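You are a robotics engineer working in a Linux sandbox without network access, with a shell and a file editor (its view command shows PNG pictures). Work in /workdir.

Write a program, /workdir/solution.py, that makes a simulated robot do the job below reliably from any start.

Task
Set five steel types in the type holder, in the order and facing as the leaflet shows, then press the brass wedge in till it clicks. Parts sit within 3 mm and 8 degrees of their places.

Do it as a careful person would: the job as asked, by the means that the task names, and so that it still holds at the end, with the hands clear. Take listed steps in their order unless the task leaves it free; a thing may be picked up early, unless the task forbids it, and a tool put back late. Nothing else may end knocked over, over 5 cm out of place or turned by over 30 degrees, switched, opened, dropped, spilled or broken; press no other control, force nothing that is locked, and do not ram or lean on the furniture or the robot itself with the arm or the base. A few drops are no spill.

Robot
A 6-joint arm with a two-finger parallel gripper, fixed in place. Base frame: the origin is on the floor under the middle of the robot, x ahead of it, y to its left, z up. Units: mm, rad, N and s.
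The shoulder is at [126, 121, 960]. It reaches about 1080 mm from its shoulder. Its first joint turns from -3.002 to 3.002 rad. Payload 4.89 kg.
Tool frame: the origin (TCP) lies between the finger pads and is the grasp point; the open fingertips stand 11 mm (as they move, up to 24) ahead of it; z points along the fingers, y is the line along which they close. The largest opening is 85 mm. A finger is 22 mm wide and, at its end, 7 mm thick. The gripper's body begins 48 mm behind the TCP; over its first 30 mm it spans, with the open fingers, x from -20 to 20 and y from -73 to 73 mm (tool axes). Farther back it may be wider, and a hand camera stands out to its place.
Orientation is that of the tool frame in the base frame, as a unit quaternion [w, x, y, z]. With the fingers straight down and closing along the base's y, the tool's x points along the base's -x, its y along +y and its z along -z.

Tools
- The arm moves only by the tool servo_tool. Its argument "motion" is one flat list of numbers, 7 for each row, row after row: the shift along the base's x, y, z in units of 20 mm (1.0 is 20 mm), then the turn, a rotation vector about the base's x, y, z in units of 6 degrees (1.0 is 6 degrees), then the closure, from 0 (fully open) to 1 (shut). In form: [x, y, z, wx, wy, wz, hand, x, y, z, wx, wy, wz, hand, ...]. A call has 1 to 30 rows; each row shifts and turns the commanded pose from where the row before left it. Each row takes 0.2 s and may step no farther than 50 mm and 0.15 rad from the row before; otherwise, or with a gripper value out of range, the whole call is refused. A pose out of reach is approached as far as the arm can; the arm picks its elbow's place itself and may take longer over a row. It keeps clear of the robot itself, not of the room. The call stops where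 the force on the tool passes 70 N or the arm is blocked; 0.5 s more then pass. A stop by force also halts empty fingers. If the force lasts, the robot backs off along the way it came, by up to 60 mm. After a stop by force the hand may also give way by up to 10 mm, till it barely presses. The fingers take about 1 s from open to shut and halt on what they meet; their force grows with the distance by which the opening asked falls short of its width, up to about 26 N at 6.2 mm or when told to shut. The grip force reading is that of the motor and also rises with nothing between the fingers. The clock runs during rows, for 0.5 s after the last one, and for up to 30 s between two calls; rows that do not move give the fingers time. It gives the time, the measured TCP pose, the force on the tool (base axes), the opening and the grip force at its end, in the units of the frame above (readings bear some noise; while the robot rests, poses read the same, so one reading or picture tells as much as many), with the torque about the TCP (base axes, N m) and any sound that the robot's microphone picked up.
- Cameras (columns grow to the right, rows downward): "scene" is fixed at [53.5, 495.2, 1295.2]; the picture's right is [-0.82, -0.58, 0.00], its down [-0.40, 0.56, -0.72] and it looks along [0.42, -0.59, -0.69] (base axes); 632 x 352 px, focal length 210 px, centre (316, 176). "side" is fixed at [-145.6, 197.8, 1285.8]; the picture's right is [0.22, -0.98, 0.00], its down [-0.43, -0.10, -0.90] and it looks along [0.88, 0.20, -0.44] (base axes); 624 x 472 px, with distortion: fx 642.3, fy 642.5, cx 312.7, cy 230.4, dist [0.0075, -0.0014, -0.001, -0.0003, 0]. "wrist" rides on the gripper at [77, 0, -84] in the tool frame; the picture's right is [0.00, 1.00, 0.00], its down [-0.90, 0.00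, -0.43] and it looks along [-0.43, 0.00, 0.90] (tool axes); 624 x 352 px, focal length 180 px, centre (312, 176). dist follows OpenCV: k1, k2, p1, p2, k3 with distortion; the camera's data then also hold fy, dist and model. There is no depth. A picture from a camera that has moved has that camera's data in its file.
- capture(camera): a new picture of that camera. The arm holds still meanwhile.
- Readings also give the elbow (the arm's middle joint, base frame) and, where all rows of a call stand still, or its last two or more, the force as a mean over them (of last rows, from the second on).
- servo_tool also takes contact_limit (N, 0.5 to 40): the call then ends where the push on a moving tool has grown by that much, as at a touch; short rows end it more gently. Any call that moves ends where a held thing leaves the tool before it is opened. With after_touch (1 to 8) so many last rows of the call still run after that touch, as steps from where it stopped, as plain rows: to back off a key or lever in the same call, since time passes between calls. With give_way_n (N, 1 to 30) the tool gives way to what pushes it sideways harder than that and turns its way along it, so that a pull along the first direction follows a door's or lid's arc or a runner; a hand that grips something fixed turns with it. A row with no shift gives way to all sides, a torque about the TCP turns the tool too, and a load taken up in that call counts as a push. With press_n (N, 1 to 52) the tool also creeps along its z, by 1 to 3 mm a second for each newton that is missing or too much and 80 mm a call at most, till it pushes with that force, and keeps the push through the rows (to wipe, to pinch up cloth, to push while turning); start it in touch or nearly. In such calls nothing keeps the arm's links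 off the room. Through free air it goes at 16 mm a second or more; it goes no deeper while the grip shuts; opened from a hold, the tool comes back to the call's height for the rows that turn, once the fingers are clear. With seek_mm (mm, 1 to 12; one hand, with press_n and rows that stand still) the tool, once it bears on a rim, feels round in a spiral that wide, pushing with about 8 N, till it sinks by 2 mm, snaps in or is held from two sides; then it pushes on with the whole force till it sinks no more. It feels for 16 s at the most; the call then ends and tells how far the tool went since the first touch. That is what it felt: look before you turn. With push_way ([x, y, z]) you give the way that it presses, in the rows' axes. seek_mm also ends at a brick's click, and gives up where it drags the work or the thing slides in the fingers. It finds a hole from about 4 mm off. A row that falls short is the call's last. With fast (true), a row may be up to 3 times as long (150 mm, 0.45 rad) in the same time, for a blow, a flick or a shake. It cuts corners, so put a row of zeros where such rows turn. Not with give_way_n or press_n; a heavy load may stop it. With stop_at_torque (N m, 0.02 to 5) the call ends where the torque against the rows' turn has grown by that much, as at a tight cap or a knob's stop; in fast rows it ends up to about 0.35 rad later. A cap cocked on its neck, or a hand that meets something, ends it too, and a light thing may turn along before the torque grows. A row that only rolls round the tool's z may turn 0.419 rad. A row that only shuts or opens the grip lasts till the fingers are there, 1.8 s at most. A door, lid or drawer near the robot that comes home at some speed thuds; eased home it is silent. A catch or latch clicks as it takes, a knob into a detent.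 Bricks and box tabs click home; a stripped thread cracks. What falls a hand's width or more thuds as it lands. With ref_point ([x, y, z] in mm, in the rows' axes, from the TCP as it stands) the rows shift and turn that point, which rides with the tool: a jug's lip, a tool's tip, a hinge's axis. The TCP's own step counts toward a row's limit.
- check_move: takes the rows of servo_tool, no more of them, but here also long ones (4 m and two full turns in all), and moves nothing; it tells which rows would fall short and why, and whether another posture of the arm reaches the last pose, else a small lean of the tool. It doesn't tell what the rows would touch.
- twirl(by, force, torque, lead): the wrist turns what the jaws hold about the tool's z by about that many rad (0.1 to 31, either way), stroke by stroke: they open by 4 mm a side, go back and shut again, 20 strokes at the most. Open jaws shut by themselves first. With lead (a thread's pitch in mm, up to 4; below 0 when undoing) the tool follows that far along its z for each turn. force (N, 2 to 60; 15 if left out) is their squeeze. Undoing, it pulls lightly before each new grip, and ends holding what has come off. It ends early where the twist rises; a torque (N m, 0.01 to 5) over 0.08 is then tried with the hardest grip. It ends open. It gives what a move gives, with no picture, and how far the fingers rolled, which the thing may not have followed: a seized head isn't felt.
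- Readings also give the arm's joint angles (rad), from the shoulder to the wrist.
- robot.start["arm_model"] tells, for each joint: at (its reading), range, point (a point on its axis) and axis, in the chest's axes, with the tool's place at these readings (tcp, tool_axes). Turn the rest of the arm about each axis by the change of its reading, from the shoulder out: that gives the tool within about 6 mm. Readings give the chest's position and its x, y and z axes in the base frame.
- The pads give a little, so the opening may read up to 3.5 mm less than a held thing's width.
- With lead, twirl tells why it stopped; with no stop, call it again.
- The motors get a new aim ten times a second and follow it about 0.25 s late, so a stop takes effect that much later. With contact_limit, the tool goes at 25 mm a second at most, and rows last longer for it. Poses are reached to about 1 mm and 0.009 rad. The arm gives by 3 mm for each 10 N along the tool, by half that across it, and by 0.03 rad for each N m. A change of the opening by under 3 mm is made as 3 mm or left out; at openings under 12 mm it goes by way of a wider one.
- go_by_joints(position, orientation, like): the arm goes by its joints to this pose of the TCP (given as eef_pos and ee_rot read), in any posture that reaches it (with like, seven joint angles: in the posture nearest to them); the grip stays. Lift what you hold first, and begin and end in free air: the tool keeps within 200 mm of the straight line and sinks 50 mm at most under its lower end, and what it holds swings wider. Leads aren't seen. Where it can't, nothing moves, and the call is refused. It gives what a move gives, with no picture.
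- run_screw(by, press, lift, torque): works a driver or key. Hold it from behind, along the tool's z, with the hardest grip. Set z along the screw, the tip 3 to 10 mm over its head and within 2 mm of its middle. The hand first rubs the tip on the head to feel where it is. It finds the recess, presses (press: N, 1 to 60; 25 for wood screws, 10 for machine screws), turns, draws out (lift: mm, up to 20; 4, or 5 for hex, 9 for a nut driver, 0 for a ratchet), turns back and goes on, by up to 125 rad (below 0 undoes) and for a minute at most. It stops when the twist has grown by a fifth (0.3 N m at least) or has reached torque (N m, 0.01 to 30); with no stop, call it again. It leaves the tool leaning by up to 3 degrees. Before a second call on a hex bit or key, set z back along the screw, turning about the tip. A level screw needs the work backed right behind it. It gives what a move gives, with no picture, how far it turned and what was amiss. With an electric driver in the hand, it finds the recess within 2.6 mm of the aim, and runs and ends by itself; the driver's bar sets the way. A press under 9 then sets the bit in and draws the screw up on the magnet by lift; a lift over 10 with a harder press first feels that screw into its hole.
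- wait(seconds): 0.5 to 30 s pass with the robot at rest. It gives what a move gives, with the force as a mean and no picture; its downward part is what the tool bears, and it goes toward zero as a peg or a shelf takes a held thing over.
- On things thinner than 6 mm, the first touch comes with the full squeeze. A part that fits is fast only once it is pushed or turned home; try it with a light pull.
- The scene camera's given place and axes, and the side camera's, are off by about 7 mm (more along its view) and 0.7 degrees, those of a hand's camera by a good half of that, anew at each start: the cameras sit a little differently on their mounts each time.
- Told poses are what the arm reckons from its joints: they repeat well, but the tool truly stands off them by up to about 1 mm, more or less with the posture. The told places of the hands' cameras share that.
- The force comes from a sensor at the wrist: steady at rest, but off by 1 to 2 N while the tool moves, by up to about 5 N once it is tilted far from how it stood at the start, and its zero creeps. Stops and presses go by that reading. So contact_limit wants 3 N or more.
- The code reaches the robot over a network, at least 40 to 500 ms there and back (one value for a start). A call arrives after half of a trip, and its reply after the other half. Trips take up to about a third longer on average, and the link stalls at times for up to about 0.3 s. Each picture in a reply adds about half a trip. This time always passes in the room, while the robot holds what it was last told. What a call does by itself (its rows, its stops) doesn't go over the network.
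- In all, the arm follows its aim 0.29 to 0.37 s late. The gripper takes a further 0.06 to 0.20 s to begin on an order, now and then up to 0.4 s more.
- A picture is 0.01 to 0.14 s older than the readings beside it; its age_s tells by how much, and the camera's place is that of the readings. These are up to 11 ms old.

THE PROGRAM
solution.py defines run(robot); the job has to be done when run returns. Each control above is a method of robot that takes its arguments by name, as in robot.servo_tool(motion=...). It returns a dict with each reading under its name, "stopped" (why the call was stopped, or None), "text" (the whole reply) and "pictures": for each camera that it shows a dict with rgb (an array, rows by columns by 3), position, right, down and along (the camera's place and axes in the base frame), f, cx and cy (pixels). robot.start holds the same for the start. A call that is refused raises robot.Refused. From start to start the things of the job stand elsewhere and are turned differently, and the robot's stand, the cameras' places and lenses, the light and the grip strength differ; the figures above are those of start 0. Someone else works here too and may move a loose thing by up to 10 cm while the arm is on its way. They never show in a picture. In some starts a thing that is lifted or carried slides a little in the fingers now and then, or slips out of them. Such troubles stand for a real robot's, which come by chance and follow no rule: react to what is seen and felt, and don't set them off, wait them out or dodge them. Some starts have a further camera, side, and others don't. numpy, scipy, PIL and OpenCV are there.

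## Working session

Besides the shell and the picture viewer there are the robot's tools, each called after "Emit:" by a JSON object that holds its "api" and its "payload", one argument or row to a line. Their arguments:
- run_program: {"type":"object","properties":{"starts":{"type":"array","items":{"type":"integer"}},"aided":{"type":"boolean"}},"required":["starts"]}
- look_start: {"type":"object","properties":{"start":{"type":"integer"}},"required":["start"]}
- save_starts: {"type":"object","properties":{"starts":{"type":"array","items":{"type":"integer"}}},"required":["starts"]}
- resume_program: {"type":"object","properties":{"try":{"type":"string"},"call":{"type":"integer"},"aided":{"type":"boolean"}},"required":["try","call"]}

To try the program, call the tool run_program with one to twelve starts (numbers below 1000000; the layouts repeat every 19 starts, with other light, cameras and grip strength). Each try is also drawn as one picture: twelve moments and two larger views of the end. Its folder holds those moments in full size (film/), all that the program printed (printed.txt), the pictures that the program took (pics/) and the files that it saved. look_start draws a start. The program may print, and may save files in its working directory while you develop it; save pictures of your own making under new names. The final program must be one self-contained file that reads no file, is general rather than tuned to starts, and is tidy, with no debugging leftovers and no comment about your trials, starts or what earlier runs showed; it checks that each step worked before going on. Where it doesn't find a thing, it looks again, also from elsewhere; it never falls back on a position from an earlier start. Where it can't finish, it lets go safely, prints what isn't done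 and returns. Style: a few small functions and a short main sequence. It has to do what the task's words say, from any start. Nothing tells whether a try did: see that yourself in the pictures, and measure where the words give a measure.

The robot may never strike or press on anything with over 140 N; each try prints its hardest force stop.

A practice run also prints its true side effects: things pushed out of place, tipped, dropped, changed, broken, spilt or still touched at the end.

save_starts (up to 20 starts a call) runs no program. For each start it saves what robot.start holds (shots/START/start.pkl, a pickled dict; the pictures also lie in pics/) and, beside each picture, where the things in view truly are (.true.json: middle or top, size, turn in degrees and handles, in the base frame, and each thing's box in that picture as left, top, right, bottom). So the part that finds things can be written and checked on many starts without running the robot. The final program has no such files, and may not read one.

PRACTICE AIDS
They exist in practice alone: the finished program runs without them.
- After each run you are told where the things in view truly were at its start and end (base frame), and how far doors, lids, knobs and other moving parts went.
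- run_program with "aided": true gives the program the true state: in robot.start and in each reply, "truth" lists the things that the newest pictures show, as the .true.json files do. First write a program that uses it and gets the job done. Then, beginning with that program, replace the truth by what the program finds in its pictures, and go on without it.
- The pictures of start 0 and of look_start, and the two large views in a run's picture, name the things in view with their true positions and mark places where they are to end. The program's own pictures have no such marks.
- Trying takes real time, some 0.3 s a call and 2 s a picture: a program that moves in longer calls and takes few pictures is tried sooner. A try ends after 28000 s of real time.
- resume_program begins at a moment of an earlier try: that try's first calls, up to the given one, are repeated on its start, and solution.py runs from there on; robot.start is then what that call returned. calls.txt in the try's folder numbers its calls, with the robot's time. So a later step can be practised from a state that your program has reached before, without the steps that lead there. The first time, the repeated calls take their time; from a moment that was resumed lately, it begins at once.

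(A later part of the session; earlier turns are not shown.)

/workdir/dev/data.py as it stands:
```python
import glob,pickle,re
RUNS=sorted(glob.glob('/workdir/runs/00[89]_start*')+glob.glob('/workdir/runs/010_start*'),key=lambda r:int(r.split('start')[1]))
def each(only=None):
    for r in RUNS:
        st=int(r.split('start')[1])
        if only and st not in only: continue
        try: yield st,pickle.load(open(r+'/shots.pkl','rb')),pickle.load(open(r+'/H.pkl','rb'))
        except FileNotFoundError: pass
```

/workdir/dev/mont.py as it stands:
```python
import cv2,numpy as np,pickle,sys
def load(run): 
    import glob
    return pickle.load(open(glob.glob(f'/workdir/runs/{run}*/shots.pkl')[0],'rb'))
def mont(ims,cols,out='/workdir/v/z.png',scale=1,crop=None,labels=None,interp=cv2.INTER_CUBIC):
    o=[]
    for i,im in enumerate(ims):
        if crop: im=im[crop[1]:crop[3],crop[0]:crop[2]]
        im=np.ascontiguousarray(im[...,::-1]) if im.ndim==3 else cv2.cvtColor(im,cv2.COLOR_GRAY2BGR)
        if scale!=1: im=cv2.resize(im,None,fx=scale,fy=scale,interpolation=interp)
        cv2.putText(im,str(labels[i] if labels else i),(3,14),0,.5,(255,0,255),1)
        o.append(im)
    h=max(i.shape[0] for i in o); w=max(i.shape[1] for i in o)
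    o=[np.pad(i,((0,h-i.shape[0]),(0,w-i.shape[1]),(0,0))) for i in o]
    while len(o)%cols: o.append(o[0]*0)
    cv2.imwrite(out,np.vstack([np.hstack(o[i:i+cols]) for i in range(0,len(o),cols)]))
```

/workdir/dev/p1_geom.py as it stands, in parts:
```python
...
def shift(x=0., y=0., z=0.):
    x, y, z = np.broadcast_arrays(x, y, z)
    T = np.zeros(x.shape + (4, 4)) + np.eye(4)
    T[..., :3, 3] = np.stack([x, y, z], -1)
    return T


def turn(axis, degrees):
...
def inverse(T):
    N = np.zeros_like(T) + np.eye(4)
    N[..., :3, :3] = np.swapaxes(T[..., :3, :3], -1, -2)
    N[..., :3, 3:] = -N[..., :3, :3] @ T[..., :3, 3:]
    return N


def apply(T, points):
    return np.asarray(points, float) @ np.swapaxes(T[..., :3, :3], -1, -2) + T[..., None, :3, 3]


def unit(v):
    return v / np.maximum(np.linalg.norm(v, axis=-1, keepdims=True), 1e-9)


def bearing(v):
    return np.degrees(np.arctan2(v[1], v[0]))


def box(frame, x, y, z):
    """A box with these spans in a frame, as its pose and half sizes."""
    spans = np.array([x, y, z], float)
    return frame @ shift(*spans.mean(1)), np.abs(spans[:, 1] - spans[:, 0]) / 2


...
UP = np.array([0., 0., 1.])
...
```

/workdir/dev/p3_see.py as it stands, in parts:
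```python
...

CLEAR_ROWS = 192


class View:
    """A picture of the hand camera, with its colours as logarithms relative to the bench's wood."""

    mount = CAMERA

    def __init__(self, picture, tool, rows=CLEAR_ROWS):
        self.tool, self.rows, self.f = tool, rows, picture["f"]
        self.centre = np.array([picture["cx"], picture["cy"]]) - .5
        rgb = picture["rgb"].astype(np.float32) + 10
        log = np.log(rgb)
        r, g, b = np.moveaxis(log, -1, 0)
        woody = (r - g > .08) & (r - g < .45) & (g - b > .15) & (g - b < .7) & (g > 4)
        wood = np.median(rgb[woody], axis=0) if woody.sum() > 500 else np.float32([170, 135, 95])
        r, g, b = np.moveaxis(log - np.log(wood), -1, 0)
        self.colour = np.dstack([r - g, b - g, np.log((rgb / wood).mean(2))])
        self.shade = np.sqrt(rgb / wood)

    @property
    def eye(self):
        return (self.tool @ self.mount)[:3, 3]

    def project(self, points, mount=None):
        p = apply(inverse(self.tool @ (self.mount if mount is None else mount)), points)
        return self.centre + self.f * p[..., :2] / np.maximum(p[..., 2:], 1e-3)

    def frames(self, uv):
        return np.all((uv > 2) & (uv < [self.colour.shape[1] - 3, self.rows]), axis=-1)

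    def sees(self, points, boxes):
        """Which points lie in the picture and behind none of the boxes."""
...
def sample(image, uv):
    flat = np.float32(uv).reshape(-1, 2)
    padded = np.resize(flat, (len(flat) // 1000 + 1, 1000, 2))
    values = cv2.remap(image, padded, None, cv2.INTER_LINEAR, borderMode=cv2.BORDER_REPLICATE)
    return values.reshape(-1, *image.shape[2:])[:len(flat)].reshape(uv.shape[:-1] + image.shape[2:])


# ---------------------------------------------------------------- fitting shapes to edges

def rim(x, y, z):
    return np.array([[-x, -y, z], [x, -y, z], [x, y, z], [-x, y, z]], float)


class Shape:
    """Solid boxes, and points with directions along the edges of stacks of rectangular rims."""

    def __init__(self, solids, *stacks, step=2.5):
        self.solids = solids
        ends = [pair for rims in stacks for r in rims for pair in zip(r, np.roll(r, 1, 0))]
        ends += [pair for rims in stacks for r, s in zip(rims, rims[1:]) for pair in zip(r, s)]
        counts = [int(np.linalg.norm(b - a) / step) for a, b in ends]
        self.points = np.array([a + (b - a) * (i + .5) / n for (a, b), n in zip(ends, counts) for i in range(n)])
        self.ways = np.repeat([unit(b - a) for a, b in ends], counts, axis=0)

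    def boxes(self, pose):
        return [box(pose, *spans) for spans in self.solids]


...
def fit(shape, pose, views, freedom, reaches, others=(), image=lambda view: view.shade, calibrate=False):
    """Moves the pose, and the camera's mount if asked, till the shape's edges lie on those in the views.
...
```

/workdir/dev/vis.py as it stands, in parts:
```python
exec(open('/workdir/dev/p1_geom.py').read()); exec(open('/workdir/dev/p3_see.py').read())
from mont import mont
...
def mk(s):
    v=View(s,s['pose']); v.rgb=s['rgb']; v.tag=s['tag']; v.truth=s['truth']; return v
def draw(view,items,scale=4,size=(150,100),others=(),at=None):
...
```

View /workdir/v/z.png

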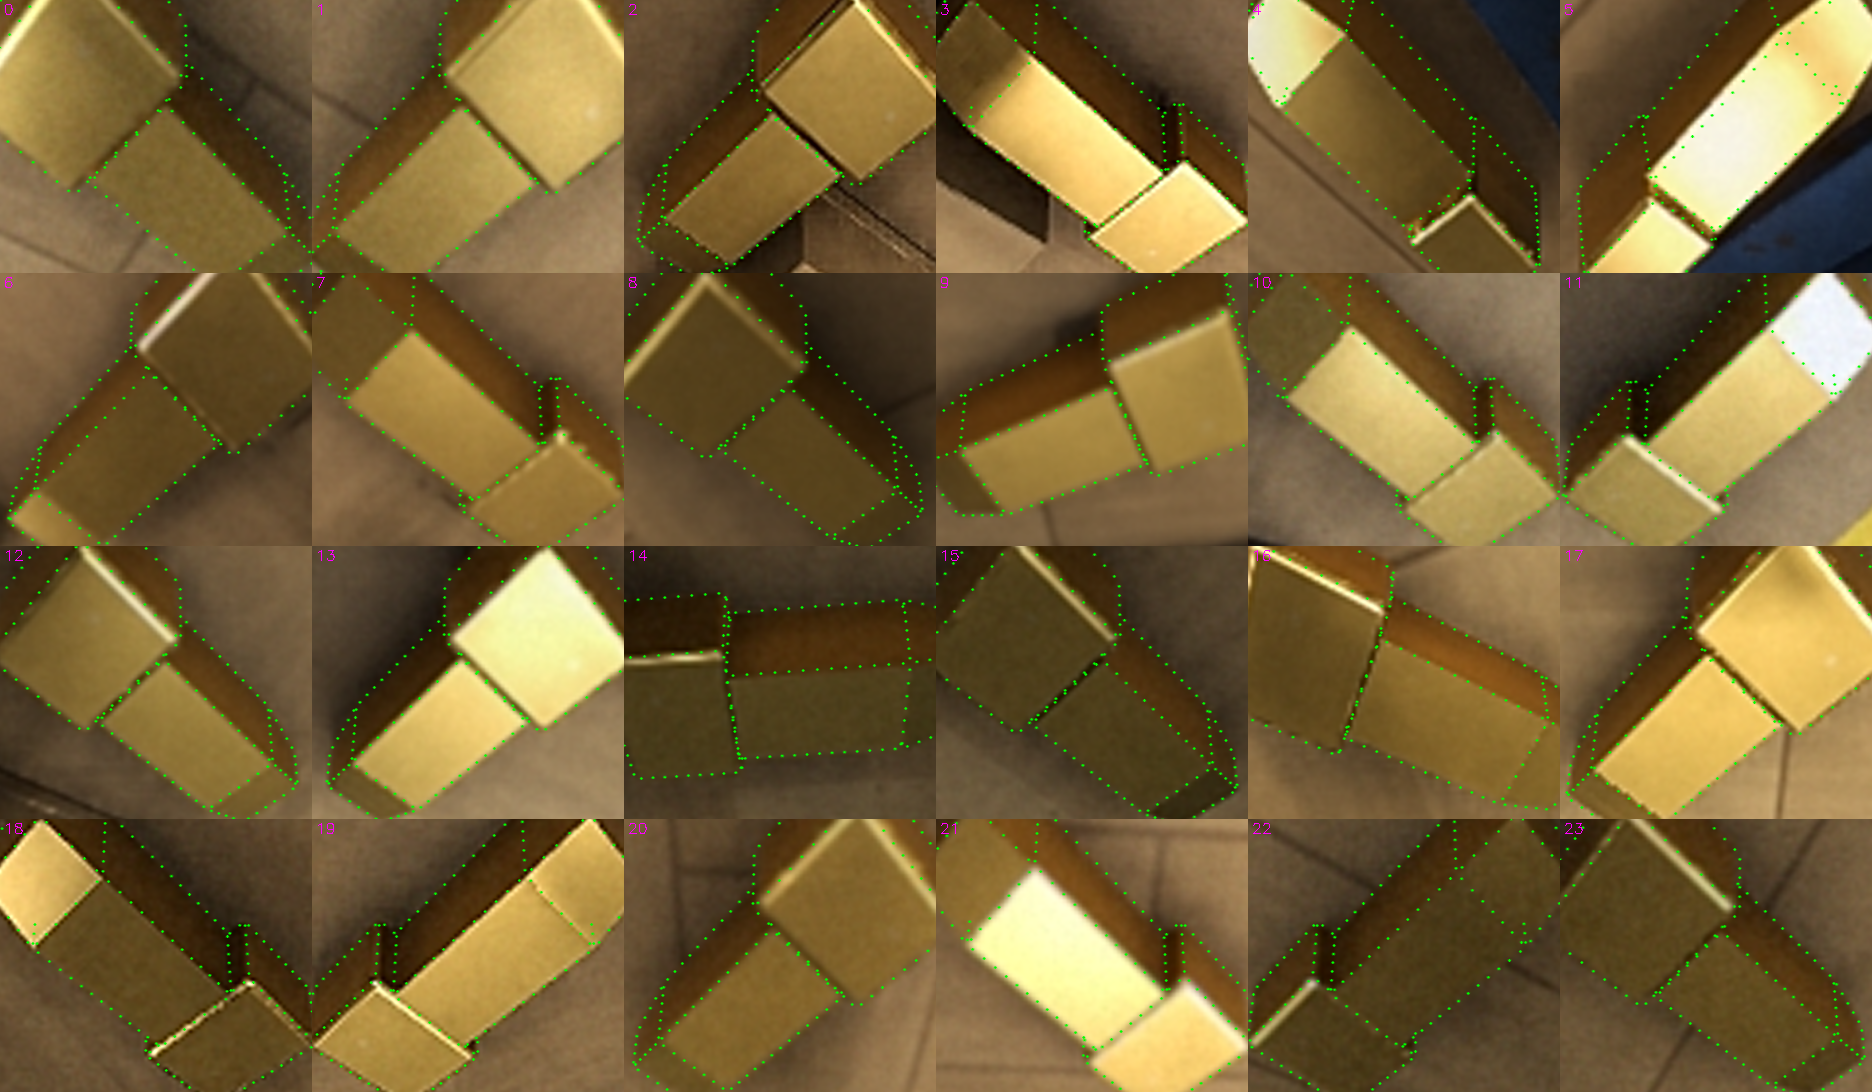

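View /workdir/v/z2.png

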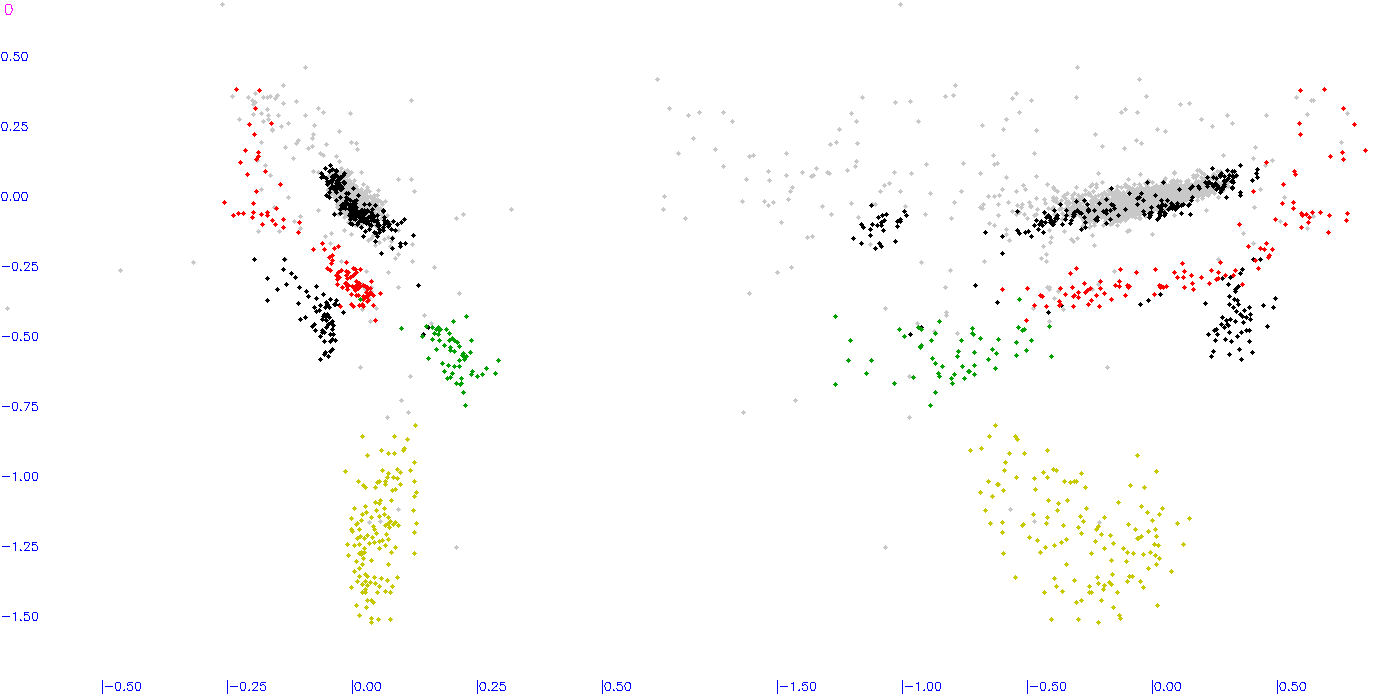

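```bash
cd /workdir/dev; python - <<'EOF'
s=open('p3_see.py').read()
s=s.replace('''CLEAR_ROWS = 192
''','''CLEAR_ROWS = 192
# Mean and spread of log(red / green), log(blue / green) and log brightness, the bench's wood being 0.
PAINTS = {
    "wood": [((0, 0, -.05), (.06, .08, .3))],
    "plate": [((-.48, .65, -.3), (.14, .12, .4))],
    "steel": [((0, .1, -1.4), (.12, .2, .33)), ((-.19, .37, -.7), (.06, .08, .4))],
    "brass": [((0, -.33, -.1), (.05, .08, .35)), ((.17, -.57, -.8), (.06, .11, .3)),
              ((-.18, -.05, .6), (.06, .11, .12))],
    "white": [((-.14, .27, .25), (.06, .07, .33))],
    "blue": [((-.53, .97, -.55), (.18, .13, .45))],
    "green": [((-.72, -.36, -.7), (.2, .15, .45))],
    "yellow": [((.05, -1.2, -.2), (.1, .22, .4))],
    "red": [((1.07, .11, -.7), (.25, .13, .5))],
}
''')
s=s.replace('''        self.shade = np.sqrt(rgb / wood)
''','''        self.shade = np.sqrt(rgb / wood)
        self.maps = {}

    def like(self, paint):
        """How much each pixel looks like the paint, from 0 to 1."""
        if paint not in self.maps:
            far = np.min([(((self.colour - mean) / spread) ** 2).sum(2) for mean, spread in PAINTS[paint]], 0)
            self.maps[paint] = np.float32(1 / (1 + (far / 5) ** 3))
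        return self.maps[paint]
''')
s=s.replace('''# ---------------------------------------------------------------- fitting''','''def looks_like(views, paint, points, normals=None):
    """For each set of points, how much they look like the paint in the views that they face."""
    total, count = 0., 0.
    for view in views:
        uv = view.project(points)
        weight = view.frames(uv) * 1.
        if normals is not None:
            weight *= np.maximum(np.sum(unit(view.eye - points) * normals, axis=-1) - .15, 0)
        total += np.sum(weight * sample(view.like(paint), uv), axis=-1)
        count += np.sum(weight, axis=-1)
    return total / (count + .1 * points.shape[-2])


# ---------------------------------------------------------------- fitting''')
s=s.replace('''    """Solid boxes, and points with directions along the edges of stacks of rectangular rims."""

    def __init__(self, solids, *stacks, step=2.5):
        self.solids = solids
''','''    """Solid boxes, and points with directions along the edges of stacks of rectangular rims."""

    def __init__(self, solids, *stacks, step=2.5):
        self.solids = solids
''')
open('p3_see.py','w').write(s)
EOF
cat > p4_parts.py <<'EOF'


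# ---------------------------------------------------------------- the loose parts

TYPE = Shape([((-7, 7), (-7, 7), (-24, 1.2)), ((-7, 7), (-7, 7), (1.2, 18.6)), ((-5.9, 5.9), (-5.9, 5.9), (18.6, 23))],
             [rim(6.9, 6.9, -23.8), rim(6.9, 6.9, 1.2), rim(6.95, 6.95, 18.6), rim(5.9, 5.9, 22.9)], step=2.)
WEDGE = Shape([((-6.7, 6.7), (-7, 7), (-17, 8.3)), ((-6.3, 6.3), (-10.7, 10.7), (8.3, 25.8)), ((-4, 4), (-6, 6), (-26, -17))],
              [rim(6.2, 10.6, 8.3), rim(6.2, 10.6, 25.7)], [rim(4, 6, -25.9), rim(6.7, 7.1, -17), rim(6.7, 7.1, 8.3)], step=2.)
# The strokes of the mirrored sign on each type's top, in the leaflet's order from the left.
SIGNS = {
    "white": [(-2, 4.6), (1.5, 4.6), (1.5, 1.1), (-.3, 1.1), (-1.7, .1), (-2, -1.3), (-1.2, -3), (.5, -3.6), (2.6, -2.7)],
    "blue": [(2.7, 2.9), (2.1, 4.1), (.5, 4.7), (-1, 3.9), (-1.5, 2), (-.6, -.1), (2.5, -3.5), (-2.4, -3.5)],
    "green": [(2.3, 4.6), (-2.5, 4.6), (1.5, -3.6)],
    "yellow": [(-1.3, -3.6), (-1.5, 4.9), (3, -.4), (-2.7, -.4)],
    "red": [(-3.4, 4.5), (3.4, 4.5), (0, 4.5), (0, -3.7)],
}
HEADINGS = np.arange(0, 360, 12)
ATTITUDES = np.concatenate([turn("y", [0, 180])] + [turn("z", HEADINGS) @ turn("y", a) for a in (90, 70, 110, 45, 135)])


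def grid(*axes):
    return np.stack(np.meshgrid(*axes, indexing="ij"), -1).reshape(-1, len(axes)).astype(float)


def skin(spans):
    """Points and normals on the four long faces of a box."""
    (_, x), (_, y), (low, high) = spans
    local = grid([-1, 1], [-.6, 0, .6], np.linspace(low + 2.5, high - 2.5, 4))
    points = np.r_[local, local[:, [1, 0, 2]]] * [x, y, 1]
    return points, np.r_[local * [1, 0, 0], local[:, [1, 0, 2]] * [0, 1, 0]]


class Part:
    """A type, named by the colour of its band, or the brass wedge."""

    def __init__(self, name):
        self.name = name
        self.is_type = name in SIGNS
        self.shape = TYPE if self.is_type else WEDGE
        self.paints = ("steel" if self.is_type else name, name)
        self.pose = None

    def boxes(self):
        return [] if self.pose is None else self.shape.boxes(self.pose)

    def painted(self, poses, views):
        """How well the views show the part's colours at each pose."""
        score = 1.
        for paint, spans in zip(self.paints, self.shape.solids):
            points, normals = skin(spans)
            score *= looks_like(views, paint, apply(poses, points), normals @ np.swapaxes(poses[:, :3, :3], 1, 2))
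        return np.sqrt(score)

    def guesses(self, views, places, count):
        """Rough poses that have the band or head at one of the places, the likeliest first."""
        votes = looks_like(views, self.name, places[:, None])
        best = np.argsort(-votes)[:1200]
        poses = shift(*places[best].T)[:, None] @ ATTITUDES @ shift(z=-10 if self.is_type else -17)
        score = votes[best, None] * looks_like(views, self.paints[0], apply(poses, [(0, 0, -6), (0, 0, -13), (0, 0, -20)]))
        score[:, 0] *= 1.1
        poses, score = poses.reshape(-1, 4, 4), score.ravel()
        for _ in range(count):
            pose = poses[np.argmax(score)]
            score[(np.linalg.norm(poses[:, :3, 3] - pose[:3, 3], axis=1) < 10) & (poses[:, :3, 2] @ pose[:3, 2] > .5)] = 0
            yield pose

    def refined(self, guess, views, others):
        """The poses near a guess that fit the views, each with its score."""
        upright = abs(guess[2, 2]) > .9
        rolls = (0, 30, 60) if upright and self.is_type else range(0, 180, 30) if upright else (0,) if self.is_type else (0, 90)
        for roll in rolls:
            near = grid([-3, 0, 3], [-3, 0, 3], [-3, 0, 3], [-7, 0, 7])
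            pose = guess @ turn("z", roll)
            for scale in (1, .5):
                poses = shift(*(pose[:3, 3] + scale * near[:, :3]).T) @ turn("z", scale * near[:, 3]) @ shift(*-pose[:3, 3]) @ pose
                pose = poses[np.argmax(self.painted(poses, views))]
            pose, edges = fit(self.shape, pose, views, [3, 3, 3, 4, 4, 8], [4, 3, 2, 2, 1.5, 1.5], others)
            yield edges * self.painted(pose[None], views)[0], pose

    def search(self, views, places, others, count=5):
        """The best score and pose that the views allow."""
        found = [(0., None)]
        for guess in self.guesses(views, places, count):
            clear = [view for view in views if view.sees(apply(guess, [(0, 0, 12)]), others)[0]]
            if len(clear) > 1:
                found += self.refined(guess, clear, others)
        return sorted(found, key=lambda f: -f[0])

    def sign_match(self, pose, views):
        """How well the type's top shows its sign, for each quarter turn of the pose."""
        drawn = np.zeros((120, 120), np.float32)
        cv2.polylines(drawn, [np.int32(10 * np.array(SIGNS[self.name])[:, ::-1] + 60)], False, 1., 22)
        top = grid(np.arange(-4.5, 4.6, .5), np.arange(-5, 5.1, .5), [23.7])
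        wanted = sample(cv2.GaussianBlur(drawn, (0, 0), 6), 10 * top[:, 1::-1] + 60)
        wanted = unit(wanted - wanted.mean())
        slid = shift(*grid([-.6, 0, .6], [-.6, 0, .6]).T)
        points = apply((pose @ turn("z", [0, 90, 180, 270]))[:, None] @ slid, top)
        seen = [sample(view.shade, view.project(points)).mean(-1) for view in views]
        return np.mean([(unit(s - s.mean(-1, keepdims=True)) @ wanted).max(1) for s in seen], axis=0)
EOF
sed -i "s#exec(open('/workdir/dev/p3_see.py').read())#exec(open('/workdir/dev/p3_see.py').read()); exec(open('/workdir/dev/p4_parts.py').read())#" vis.py
cat > t6.py <<'EOF'
from vis import *
import sys
cal=pickle.load(open('cal.pkl','rb')); poses=pickle.load(open('poses.pkl','rb'))
sol=[((-81,81),(-35.5,35.5),(0,8)),((-55,55),(-19,19),(8,42)),((113,197),(-24,64),(0,22)),((-197,-113),(-24,64),(0,22))]
for st,S,H in each([int(a) for a in sys.argv[1:]]):
    V=[mk(s) for s in S[1:]]; H,View.mount=cal[st]; others=[box(H,*s) for s in sol]
    lf=[t for v in V for t in v.truth if t['name']=='leaflet']; lf=min(lf,key=lambda t:np.linalg.norm(t['centre']-H[:3,3])); L=shift(*lf['centre'])@turn('z',lf['yaw'])
    G=apply(H,grid(np.arange(-270,271,4),np.arange(-200,221,4),[7,13,20,27,34,42])); G=G[apply(inverse(L),G)[:,1]<-100]
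    for T,h in others: G=G[(np.abs(apply(inverse(T),G))-h).max(1)>2]
    out=f'{st:6d}'; t0=time.time()
    for n in list(SIGNS)+['brass']:
        p=Part(n); C=[v for v in V if v.tag.startswith(n)]; t=[t for t in C[0].truth if t['name']==C[0].tag][0]
        F=p.search(V[:7],G,others); s,P=F[0]
        e=np.linalg.norm(P[:3,3]-t['centre']); second=max([f[0] for f in F if f[1] is not None and (np.linalg.norm(f[1][:3,3]-P[:3,3])>12 or f[1][:3,2]@P[:3,2]<.8)]+[0])
        g=apply(P@shift(z=12),[[0,0,0]])+grid(*[np.arange(-12,13,3)]*3)
        F=p.search(C,g,others,2); s2,Q=F[0]
        out+=f' | {n[:2]} {s:.2f}/{second:.2f} e{e:.1f} {s2:.2f} e{np.linalg.norm(Q[:3,3]-t["centre"]):.1f} t{np.degrees(np.arccos(Q[2,2])):.0f}'
        if p.is_type and not t['tilt']:
            m=p.sign_match(Q,C); k=np.argmax(m); dy=(bearing((Q@turn('z',90*k))[:,0])-t['yaw']+180)%360-180; m=np.sort(m)
            out+=f' y{dy:.0f} {m[-1]:.2f}/{m[-2]:.2f}'
    print(out,round(time.time()-t0),flush=True)
EOF
python t6.py
```

```text
     0 | wh 0.34/0.09 e1.2 0.10 e4.7 t1 y14 0.42/0.31 | bl 0.13/0.10 e1.5 0.13 e11.1 t73 y-124 0.10/0.09 | gr 0.23/0.10 e0.9 0.23 e0.6 t0 y1 0.98/0.57 | ye 0.34/0.06 e0.6 0.22 e0.4 t0 y-0 0.97/0.66 | re 0.35/0.06 e0.6 0.24 e1.0 t0 y1 0.98/0.43 | br 0.14/0.12 e10.3 0.12 e4.9 t107 6
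     1 | wh 0.43/0.00 e0.6 0.39 e0.5 t0 y1 0.91/0.61 | bl 0.35/0.08 e0.7 0.32 e0.3 t0 y-0 0.91/0.66 | gr 0.47/0.07 e0.6 0.34 e0.3 t0 y-1 0.94/0.55 | ye 0.23/0.09 e0.5 0.07 e10.9 t44 y-164 0.54/0.46 | re 0.31/0.10 e0.7 0.30 e0.6 t0 y-0 0.95/0.40 | br 0.17/0.00 e7.0 0.09 e26.6 t4 6
     3 | wh 0.49/0.21 e0.8 0.36 e1.3 t0 y-0 0.95/0.68 | bl 0.47/0.13 e1.1 0.39 e1.4 t0 y-0 0.96/0.71 | gr 0.49/0.10 e1.4 0.36 e1.4 t0 y1 0.97/0.56 | ye 0.37/0.13 e0.4 0.30 e0.4 t0 y-0 0.96/0.64 | re 0.49/0.18 e0.9 0.33 e0.7 t0 y-1 0.98/0.44 | br 0.39/0.19 e2.3 0.24 e2.2 t80 7Traceback (most recent call last):
  File "/workdir/dev/t6.py", line 17, in <module>
    out+=f' | {n[:2]} {s:.2f}/{second:.2f} e{e:.1f} {s2:.2f} e{np.linalg.norm(Q[:3,3]-t["centre"]):.1f} t{np.degrees(np.arccos(Q[2,2])):.0f}'
                                                                              ~^^^^^^
TypeError: 'NoneType' object is not subscriptable
```

```bash
cd /workdir/dev; cat > t7.py <<'EOF'
from vis import *
import sys
cal=pickle.load(open('cal.pkl','rb')); poses=pickle.load(open('poses.pkl','rb'))
ims=[]
for a in sys.argv[1:]:
    st,n=a.split(':'); st=int(st)
    _,S,_=next(each([st])); V=[mk(s) for s in S[1:]]; H,View.mount=cal[st]; p=Part(n)
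    C=[v for v in V if v.tag.startswith(n)]; t=[t for t in C[0].truth if t['name']==C[0].tag][0]; c=np.array(t['centre'])
    W=C+[v for v in V[:7] if v.frames(v.project([c]))[0]][:3]
    for v in W:
        sz=(100,80) if v in C else (50,40); k=200/sz[0]
        ims.append(draw(v,[],at=c,size=sz,scale=k) if 0 else draw(v,[(p.shape,shift(0,0,9999))],at=c,size=sz,scale=k))
        v.rgb=np.uint8(255*np.dstack([v.like(n),v.like('steel')*.6,v.like('wood')*.5])); ims.append(draw(v,[(p.shape,shift(0,0,9999))],at=c,size=sz,scale=k))
    while len(ims)%10: ims.append(ims[0]*0)
mont(ims,10)
EOF
python t7.py 0:white 0:blue 0:brass 1:yellow 1:brass 4:white 9:brass
```

```text
(no output)
```

View /workdir/v/z.png

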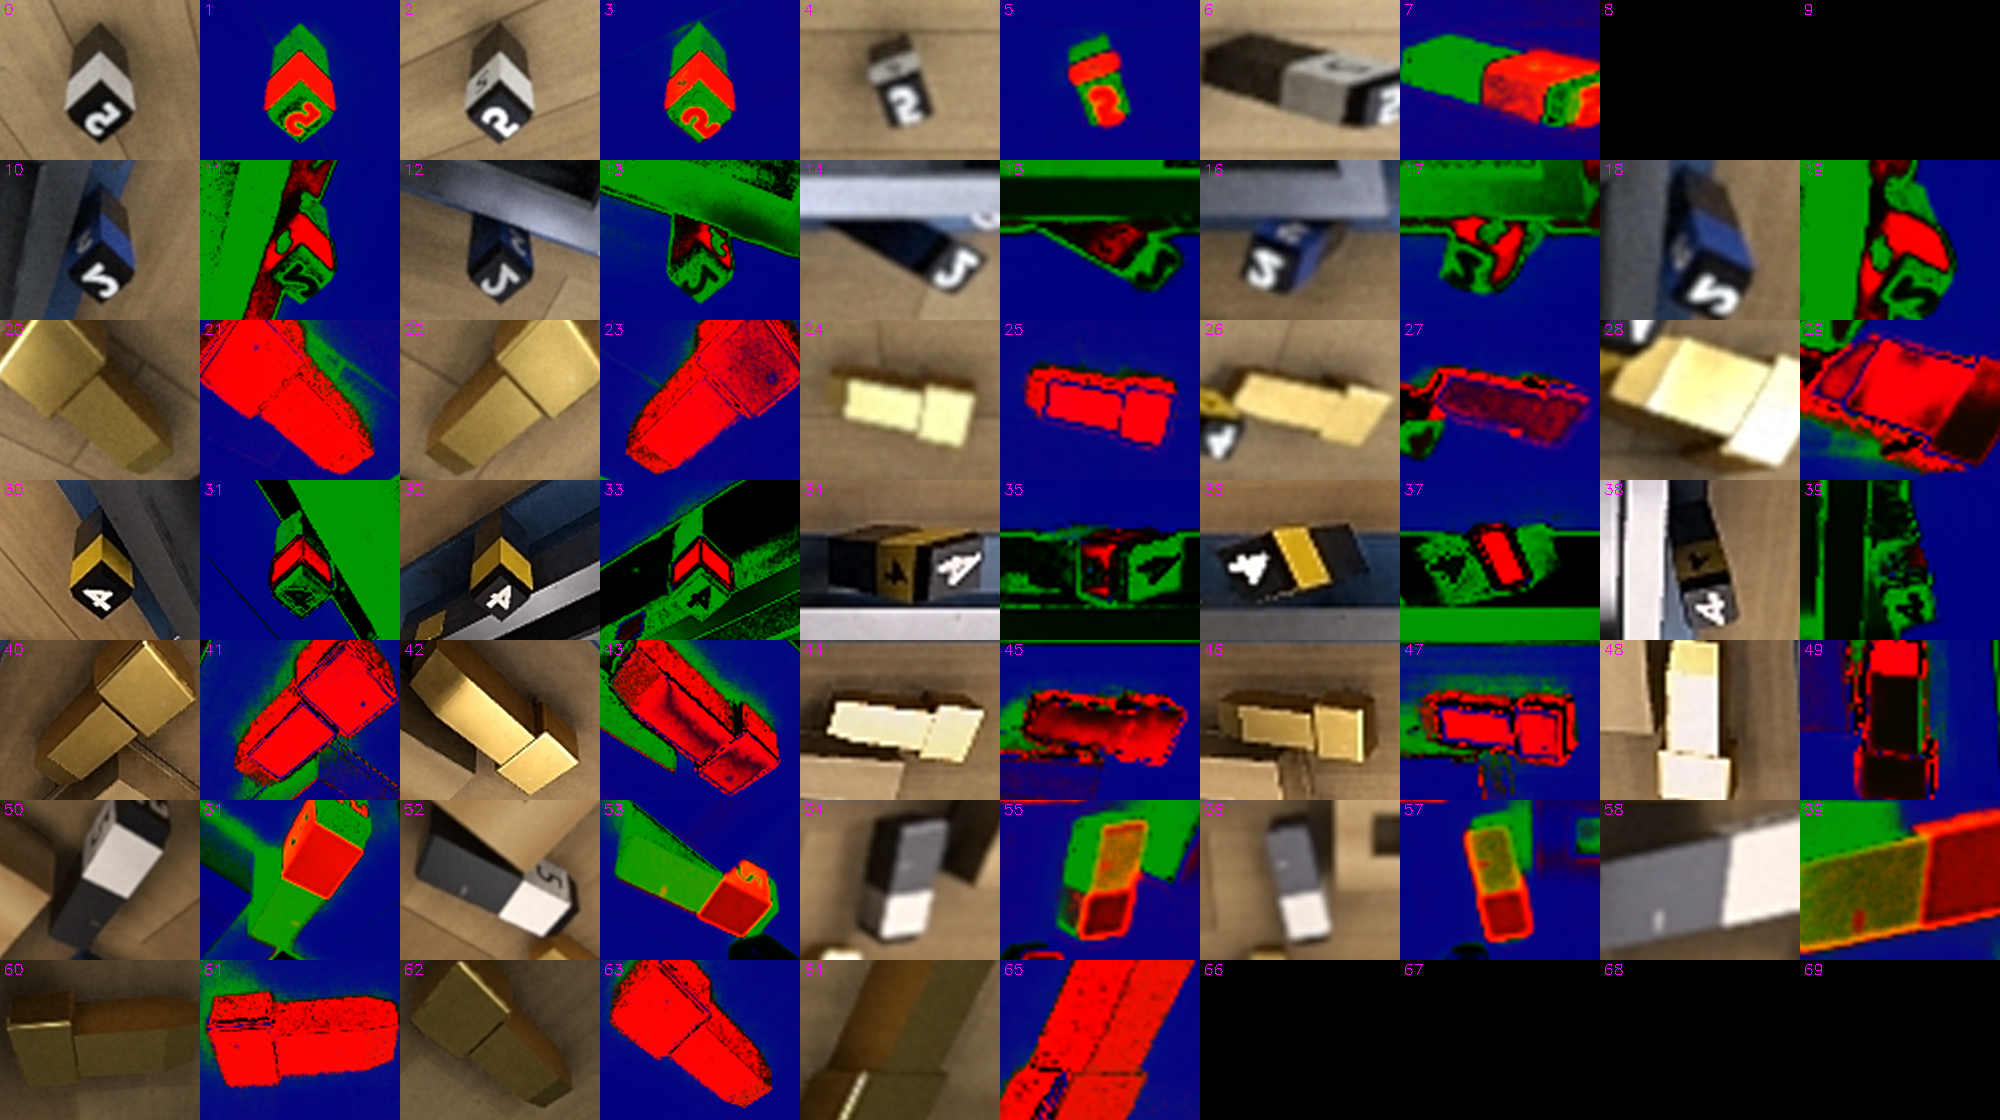

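```bash
cd /workdir/dev; python - <<'EOF'
s=open('p3_see.py').read()
a=s.index('PAINTS = {'); b=s.index('}\n',a)+2
s=s[:a]+'''PAINTS = {
    "wood": [((0, 0, -.05), (.06, .08, .3))],
    "plate": [((-.48, .65, -.3), (.14, .12, .4))],
    "steel": [((0, .1, -1.5), (.12, .2, .35)), ((-.19, .37, -.8), (.06, .08, .35)), ((-.3, .5, -1.7), (.15, .15, .3))],
    "brass": [((0, -.33, -.1), (.05, .08, .35)), ((.17, -.57, -.8), (.06, .11, .3)),
              ((-.1, -.17, .45), (.06, .08, .13)), ((-.2, .1, .65), (.06, .16, .12))],
    "white": [((-.14, .27, .3), (.06, .08, .3))],
    "blue": [((-.53, .97, -.55), (.18, .13, .45))],
    "green": [((-.72, -.36, -.7), (.2, .15, .45))],
    "yellow": [((.05, -1.2, -.3), (.1, .22, .45))],
    "red": [((1.07, .11, -.7), (.25, .13, .5))],
}
'''+s[b:]
open('p3_see.py','w').write(s)
s=open('p4_parts.py').read()
a=s.index('HEADINGS ='); b=s.index('    def sign_match')
s=s[:a]+'''ATTITUDES = np.concatenate([turn("y", [0, 180])] + [turn("z", np.arange(0, 360, 12)) @ turn("y", 90 + pitch)
                                                    for pitch in (0, -10, 10, -22, 22, -40, 40)])


def grid(*axes):
    return np.stack(np.meshgrid(*axes, indexing="ij"), -1).reshape(-1, len(axes)).astype(float)


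def skin(spans):
    """Points and normals on the four long faces of a box."""
    (_, x), (_, y), (low, high) = spans
    local = grid([-1, 1], [-.75, 0, .75], np.linspace(low + 1.5, high - 1.5, 4))
    points = np.r_[local, local[:, [1, 0, 2]]] * [x, y, 1]
    return points, np.r_[local * [1, 0, 0], local[:, [1, 0, 2]] * [0, 1, 0]]


class Part:
    """A type, named by the colour of its band, or the brass wedge."""

    def __init__(self, name):
        self.name = name
        self.is_type = name in SIGNS
        self.shape = TYPE if self.is_type else WEDGE
        self.paints = ("steel", name) if self.is_type else (name, name, name)
        self.pose = None

    def boxes(self):
        return [] if self.pose is None else self.shape.boxes(self.pose)

    def dropped(self, poses, ground):
        """The poses, lowered or raised till they touch the ground."""
        points = apply(poses, np.vstack([grid(*spans) for spans in self.shape.solids]))
        return shift(z=(ground(points) - points[..., 2]).max(-1)) @ poses

    def painted(self, poses, views):
        """How well the views show the part's colours at each pose."""
        score = 1.
        for paint, spans in zip(self.paints, self.shape.solids):
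            points, normals = skin(spans)
            score *= looks_like(views, paint, apply(poses, points), normals @ np.swapaxes(poses[:, :3, :3], 1, 2))
        return score ** (1 / len(self.paints))

    def guesses(self, views, spots, ground, count):
        """Rough resting poses that have the band or head over one of the spots, the likeliest first."""
        spots = np.c_[spots[:, :2], ground(spots)]
        votes = np.max([looks_like(views, self.name, spots[:, None] + h * UP) for h in (8, 16, 26, 35, 42)], axis=0)
        mark = 10 if self.is_type else 17
        poses = shift(*spots[np.argsort(-votes)[:250]].T)[:, None] @ ATTITUDES @ shift(z=-mark)
        poses = self.dropped(poses.reshape(-1, 4, 4), ground)
        score = (looks_like(views, self.name, apply(poses, grid([0], [0], [mark - 5, mark, mark + 5])))
                 * looks_like(views, self.paints[0], apply(poses, grid([0], [0], [-8, -15, -21]))))
        poses = poses[np.argsort(-score * liking(poses))[:1500]]
        score = self.painted(poses, views) * liking(poses)
        for _ in range(count):
            pose = poses[np.argmax(score)]
            score[(np.linalg.norm(poses[:, :3, 3] - pose[:3, 3], axis=1) < 10) & (poses[:, :3, 2] @ pose[:3, 2] > .995)] = 0
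            yield pose

    def refined(self, pose, views, ground, others):
        """The score and the pose near a rough one that fits the views best."""
        near = grid([-3, 0, 3], [-3, 0, 3], [-8, 0, 8])
        for x, y, yaw in (near.T, near.T / 2):
            poses = shift(x, y) @ shift(*pose[:3, 3]) @ turn("z", yaw) @ shift(*-pose[:3, 3]) @ pose
            poses = self.dropped(poses, ground)
            pose = poses[np.argmax(self.painted(poses, views))]
        lean = 3 * (liking(pose) < 1)
        pose, edges = fit(self.shape, pose, views, [3, 3, lean, lean, lean, 8], [5, 3, 2, 2, 1.5, 1.5], others)
        return edges * self.painted(pose[None], views)[0] * liking(pose), pose

    def search(self, views, spots, ground, others, count=5):
        """The best score and pose that the views allow."""
        found = [(0., None)]
        for guess in self.guesses(views, spots, ground, count):
            clear = [view for view in views if view.sees(apply(guess, [(0, 0, 12)]), others)[0]]
            upright = abs(guess[2, 2]) > .9
            rolls = range(0, 90 if self.is_type else 180, 30 if upright else 90)
            found += [self.refined(guess @ turn("z", roll), clear, ground, others) for roll in rolls if len(clear) > 1]
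        return sorted(found, key=lambda f: -f[0])

'''+s[b:]
s=s.replace('class Part:','''def liking(poses):
    """Standing or lying flat is likelier than leaning."""
    return np.where(np.abs(poses[..., 2, :3]).max(-1) > .9995, 1., .85)


class Part:''')
open('p4_parts.py','w').write(s)
EOF
cat > t6.py <<'EOF'
from vis import *
import sys
cal=pickle.load(open('cal.pkl','rb')); poses=pickle.load(open('poses.pkl','rb'))
sol=[((-81,81),(-35.5,35.5),(0,8)),((-55,55),(-19,19),(8,42)),((113,197),(-24,64),(0,22)),((-197,-113),(-24,64),(0,22))]
for st,S,H in each([int(a) for a in sys.argv[1:]]):
    V=[mk(s) for s in S[1:]]; H,View.mount=cal[st]; others=[box(H,*s) for s in sol]
    def ground(p):
        z=np.full(p.shape[:-1],740.)
        for T,h in others:
            z=np.where((np.abs(apply(inverse(T),p)[...,:2])<h[:2]-2).all(-1),np.maximum(z,T[2,3]+h[2]),z)
        return z
    lf=[t for v in V for t in v.truth if t['name']=='leaflet']; lf=min(lf,key=lambda t:np.linalg.norm(t['centre']-H[:3,3])); L=shift(*lf['centre'])@turn('z',lf['yaw'])
    G=apply(H,grid(np.arange(-270,271,4),np.arange(-200,221,4),[0])); G=G[apply(inverse(L),G)[:,1]<-100]
    out=f'{st:6d}'; t0=time.time()
    for n in list(SIGNS)+['brass']:
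        p=Part(n); C=[v for v in V if v.tag.startswith(n)]; t=[t for t in C[0].truth if t['name']==C[0].tag][0]
        F=p.search(V[:7],G,ground,others); s,P=F[0]
        if P is None: out+=f' | {n} NONE'; continue
        e=np.linalg.norm(P[:3,3]-t['centre']); second=max([f[0] for f in F if f[1] is not None and (np.linalg.norm(f[1][:3,3]-P[:3,3])>12 or f[1][:3,2]@P[:3,2]<.8)]+[0])
        g=apply(P@shift(z=12),[[0,0,0]])+grid(*[np.arange(-15,16,3)]*2,[0])
        F=p.search(C,g,ground,others,3); s2,Q=F[0]
        out+=f' | {n[:2]} {s:.2f}/{second:.2f} e{e:.1f}'
        if Q is None: out+=' NONE'; continue
        out+=f' {s2:.2f} e{np.linalg.norm(Q[:3,3]-t["centre"]):.1f} t{np.degrees(np.arccos(Q[2,2])):.0f}'
        if p.is_type and not t['tilt']:
            m=p.sign_match(Q,C); k=np.argmax(m); dy=(bearing((Q@turn('z',90*k))[:,0])-t['yaw']+180)%360-180; m=np.sort(m)
            if abs(dy)>2 or m[-1]-m[-2]<.2: out+=f' y{dy:.0f} {m[-1]:.2f}/{m[-2]:.2f}'
    print(out,round(time.time()-t0),flush=True)
EOF
python t6.py
```

```text
     0 | wh 0.27/0.08 e0.4 0.04 e20.2 t90 y-144 0.10/0.04 | bl 0.11/0.04 e48.9 0.05 e42.2 t129 y-64 0.25/0.24 | gr 0.18/0.05 e1.0 0.04 e19.9 t90 y-57 0.42/0.17 | ye 0.27/0.06 e0.5 0.03 e18.9 t90 y40 0.32/0.25 | re 0.30/0.06 e0.7 0.20 e0.6 t0 | br 0.34/0.14 e0.4 0.31 e0.3 t90 7
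     1 | wh 0.40/0.11 e0.5 0.35 e0.5 t0 | bl 0.31/0.10 e0.7 0.28 e0.3 t0 | gr 0.38/0.06 e0.4 0.29 e0.3 t0 | ye 0.26/0.06 e0.5 0.09 e14.5 t113 y-53 0.05/-0.01 | re 0.27/0.00 e0.7 0.25 e0.5 t0 | br 0.42/0.18 e0.7 0.34 e0.6 t90 7
     3 | wh 0.11/0.00 e224.9 NONE | bl 0.40/0.07 e1.1 0.34 e1.5 t0 | gr 0.43/0.07 e1.5 0.31 e1.4 t0 | ye 0.31/0.06 e0.4 0.25 e0.3 t0 | re 0.42/0.13 e0.3 0.28 e0.7 t0 | br 0.26/0.23 e1.4 0.15 e0.8 t90 8
     4 | wh 0.11/0.06 e197.3 NONE | bl 0.27/0.09 e0.8 0.09 e23.5 t90 y178 0.09/0.01 | gr 0.22/0.06 e0.4 0.23 e0.3 t0 | ye 0.22/0.07 e0.2 0.22 e0.2 t0 | re 0.31/0.06 e0.7 0.22 e0.5 t0 | br 0.31/0.13 e0.9 0.30 e0.8 t90 7
     5 | wh 0.27/0.06 e0.6 0.19 e0.4 t0 y2 0.96/0.78 | bl 0.18/0.09 e0.4 0.19 e0.3 t0 y1 0.94/0.76 | green NONE | ye 0.26/0.05 e0.7 0.17 e0.5 t0 y-2 0.98/0.69 | red NONE | br 0.30/0.11 e0.4 0.26 e0.8 t90 6
     7 | wh 0.34/0.11 e0.4 0.39 e0.7 t90 | bl 0.32/0.09 e0.5 0.24 e0.4 tnan | gr 0.29/0.06 e0.5 0.24 e0.5 t0 | ye 0.30/0.05 e0.7 0.20 e0.5 tnan | red NONE | br 0.12/0.00 e4.3 0.09 e0.8 t90 7
     8 | wh 0.35/0.07 e1.7 0.24 e1.1 t0 | bl 0.28/0.06 e1.1 0.24 e1.3 t0 | gr 0.21/0.04 e0.5 0.05 e13.8 t90 y-43 0.14/0.07 | ye 0.24/0.04 e1.4 0.22 e1.2 t0 | re 0.34/0.05 e0.3 0.24 e0.7 t0 | br 0.40/0.16 e0.3 0.33 e0.6 t90 8
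     9 | wh 0.29/0.11 e1.3 0.33 e1.0 t0 | bl 0.11/0.05 e113.6 NONE | gr 0.39/0.05 e0.8 0.30 e1.0 t0 | yellow NONE | re 0.06/0.00 e12.1 0.04 e20.1 t90 y115 0.22/0.17 | br 0.30/0.00 e1.6 0.28 e1.4 t90 6
    10 | wh 0.08/0.00 e176.4 NONE | bl 0.10/0.09 e19.8 0.04 e18.2 t90 y49 0.33/0.21 | gr 0.30/0.06 e0.3 0.07 e12.5 t111 y-82 0.09/0.08 | ye 0.23/0.04 e0.4 0.06 e21.3 t90 y33 -0.05/-0.12 | re 0.37/0.09 e0.4 0.26 e0.4 t0 | br 0.35/0.12 e0.8 0.33 e0.6 t90 7
    13 | wh 0.10/0.09 e256.9 NONE | bl 0.07/0.00 e224.6 NONE | gr 0.38/0.06 e0.8 0.33 e0.6 t0 | ye 0.27/0.05 e0.3 0.25 e0.3 t0 | re 0.38/0.06 e0.5 0.27 e0.5 t0 | br 0.31/0.00 e0.7 0.35 e0.6 t90 7
    14 | wh 0.11/0.07 e167.4 NONE | bl 0.16/0.08 e0.7 0.05 e18.1 t90 y-85 0.17/0.10 | green NONE | ye 0.15/0.02 e0.3 0.04 e20.0 t90 y124 0.10/0.07 | re 0.21/0.00 e1.7 0.15 e1.3 t90 | br 0.25/0.11 e0.7 0.30 e0.7 t90 7
    15 | wh 0.06/0.06 e325.1 NONE | bl 0.27/0.07 e0.2 0.21 e0.2 t0 | gr 0.25/0.04 e0.3 0.07 e22.1 t90 y65 0.14/0.09 | ye 0.29/0.05 e0.6 0.04 e21.0 t90 y-77 0.28/0.05 | re 0.26/0.06 e0.6 0.04 e22.8 t90 y72 0.33/0.03 | br 0.33/0.17 e0.7 0.30 e0.7 t90 7
  2001 | wh 0.07/0.06 e39.4 0.05 e35.6 t90 y13 0.25/0.18 | bl 0.05/0.04 e97.5 0.03 e97.0 t90 y54 0.08/0.07 | gr 0.21/0.06 e0.8 0.21 e1.6 t0 | ye 0.11/0.00 e17.8 0.18 e1.4 t0 | re 0.28/0.06 e1.8 0.18 e1.8 t0 | br 0.29/0.14 e0.4 0.25 e0.9 t90 6
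777777 | wh 0.06/0.00 e168.1 NONE | bl 0.05/0.05 e129.2 NONE | green NONE | ye 0.21/0.05 e0.8 0.15 e0.4 t0 y-3 0.97/0.70 | re 0.18/0.04 e0.1 0.16 e0.4 t0 | br 0.02/0.00 e319.2 NONE 6/workdir/dev/t6.py:24: RuntimeWarning: invalid value encountered in arccos
  out+=f' {s2:.2f} e{np.linalg.norm(Q[:3,3]-t["centre"]):.1f} t{np.degrees(np.arccos(Q[2,2])):.0f}'
```

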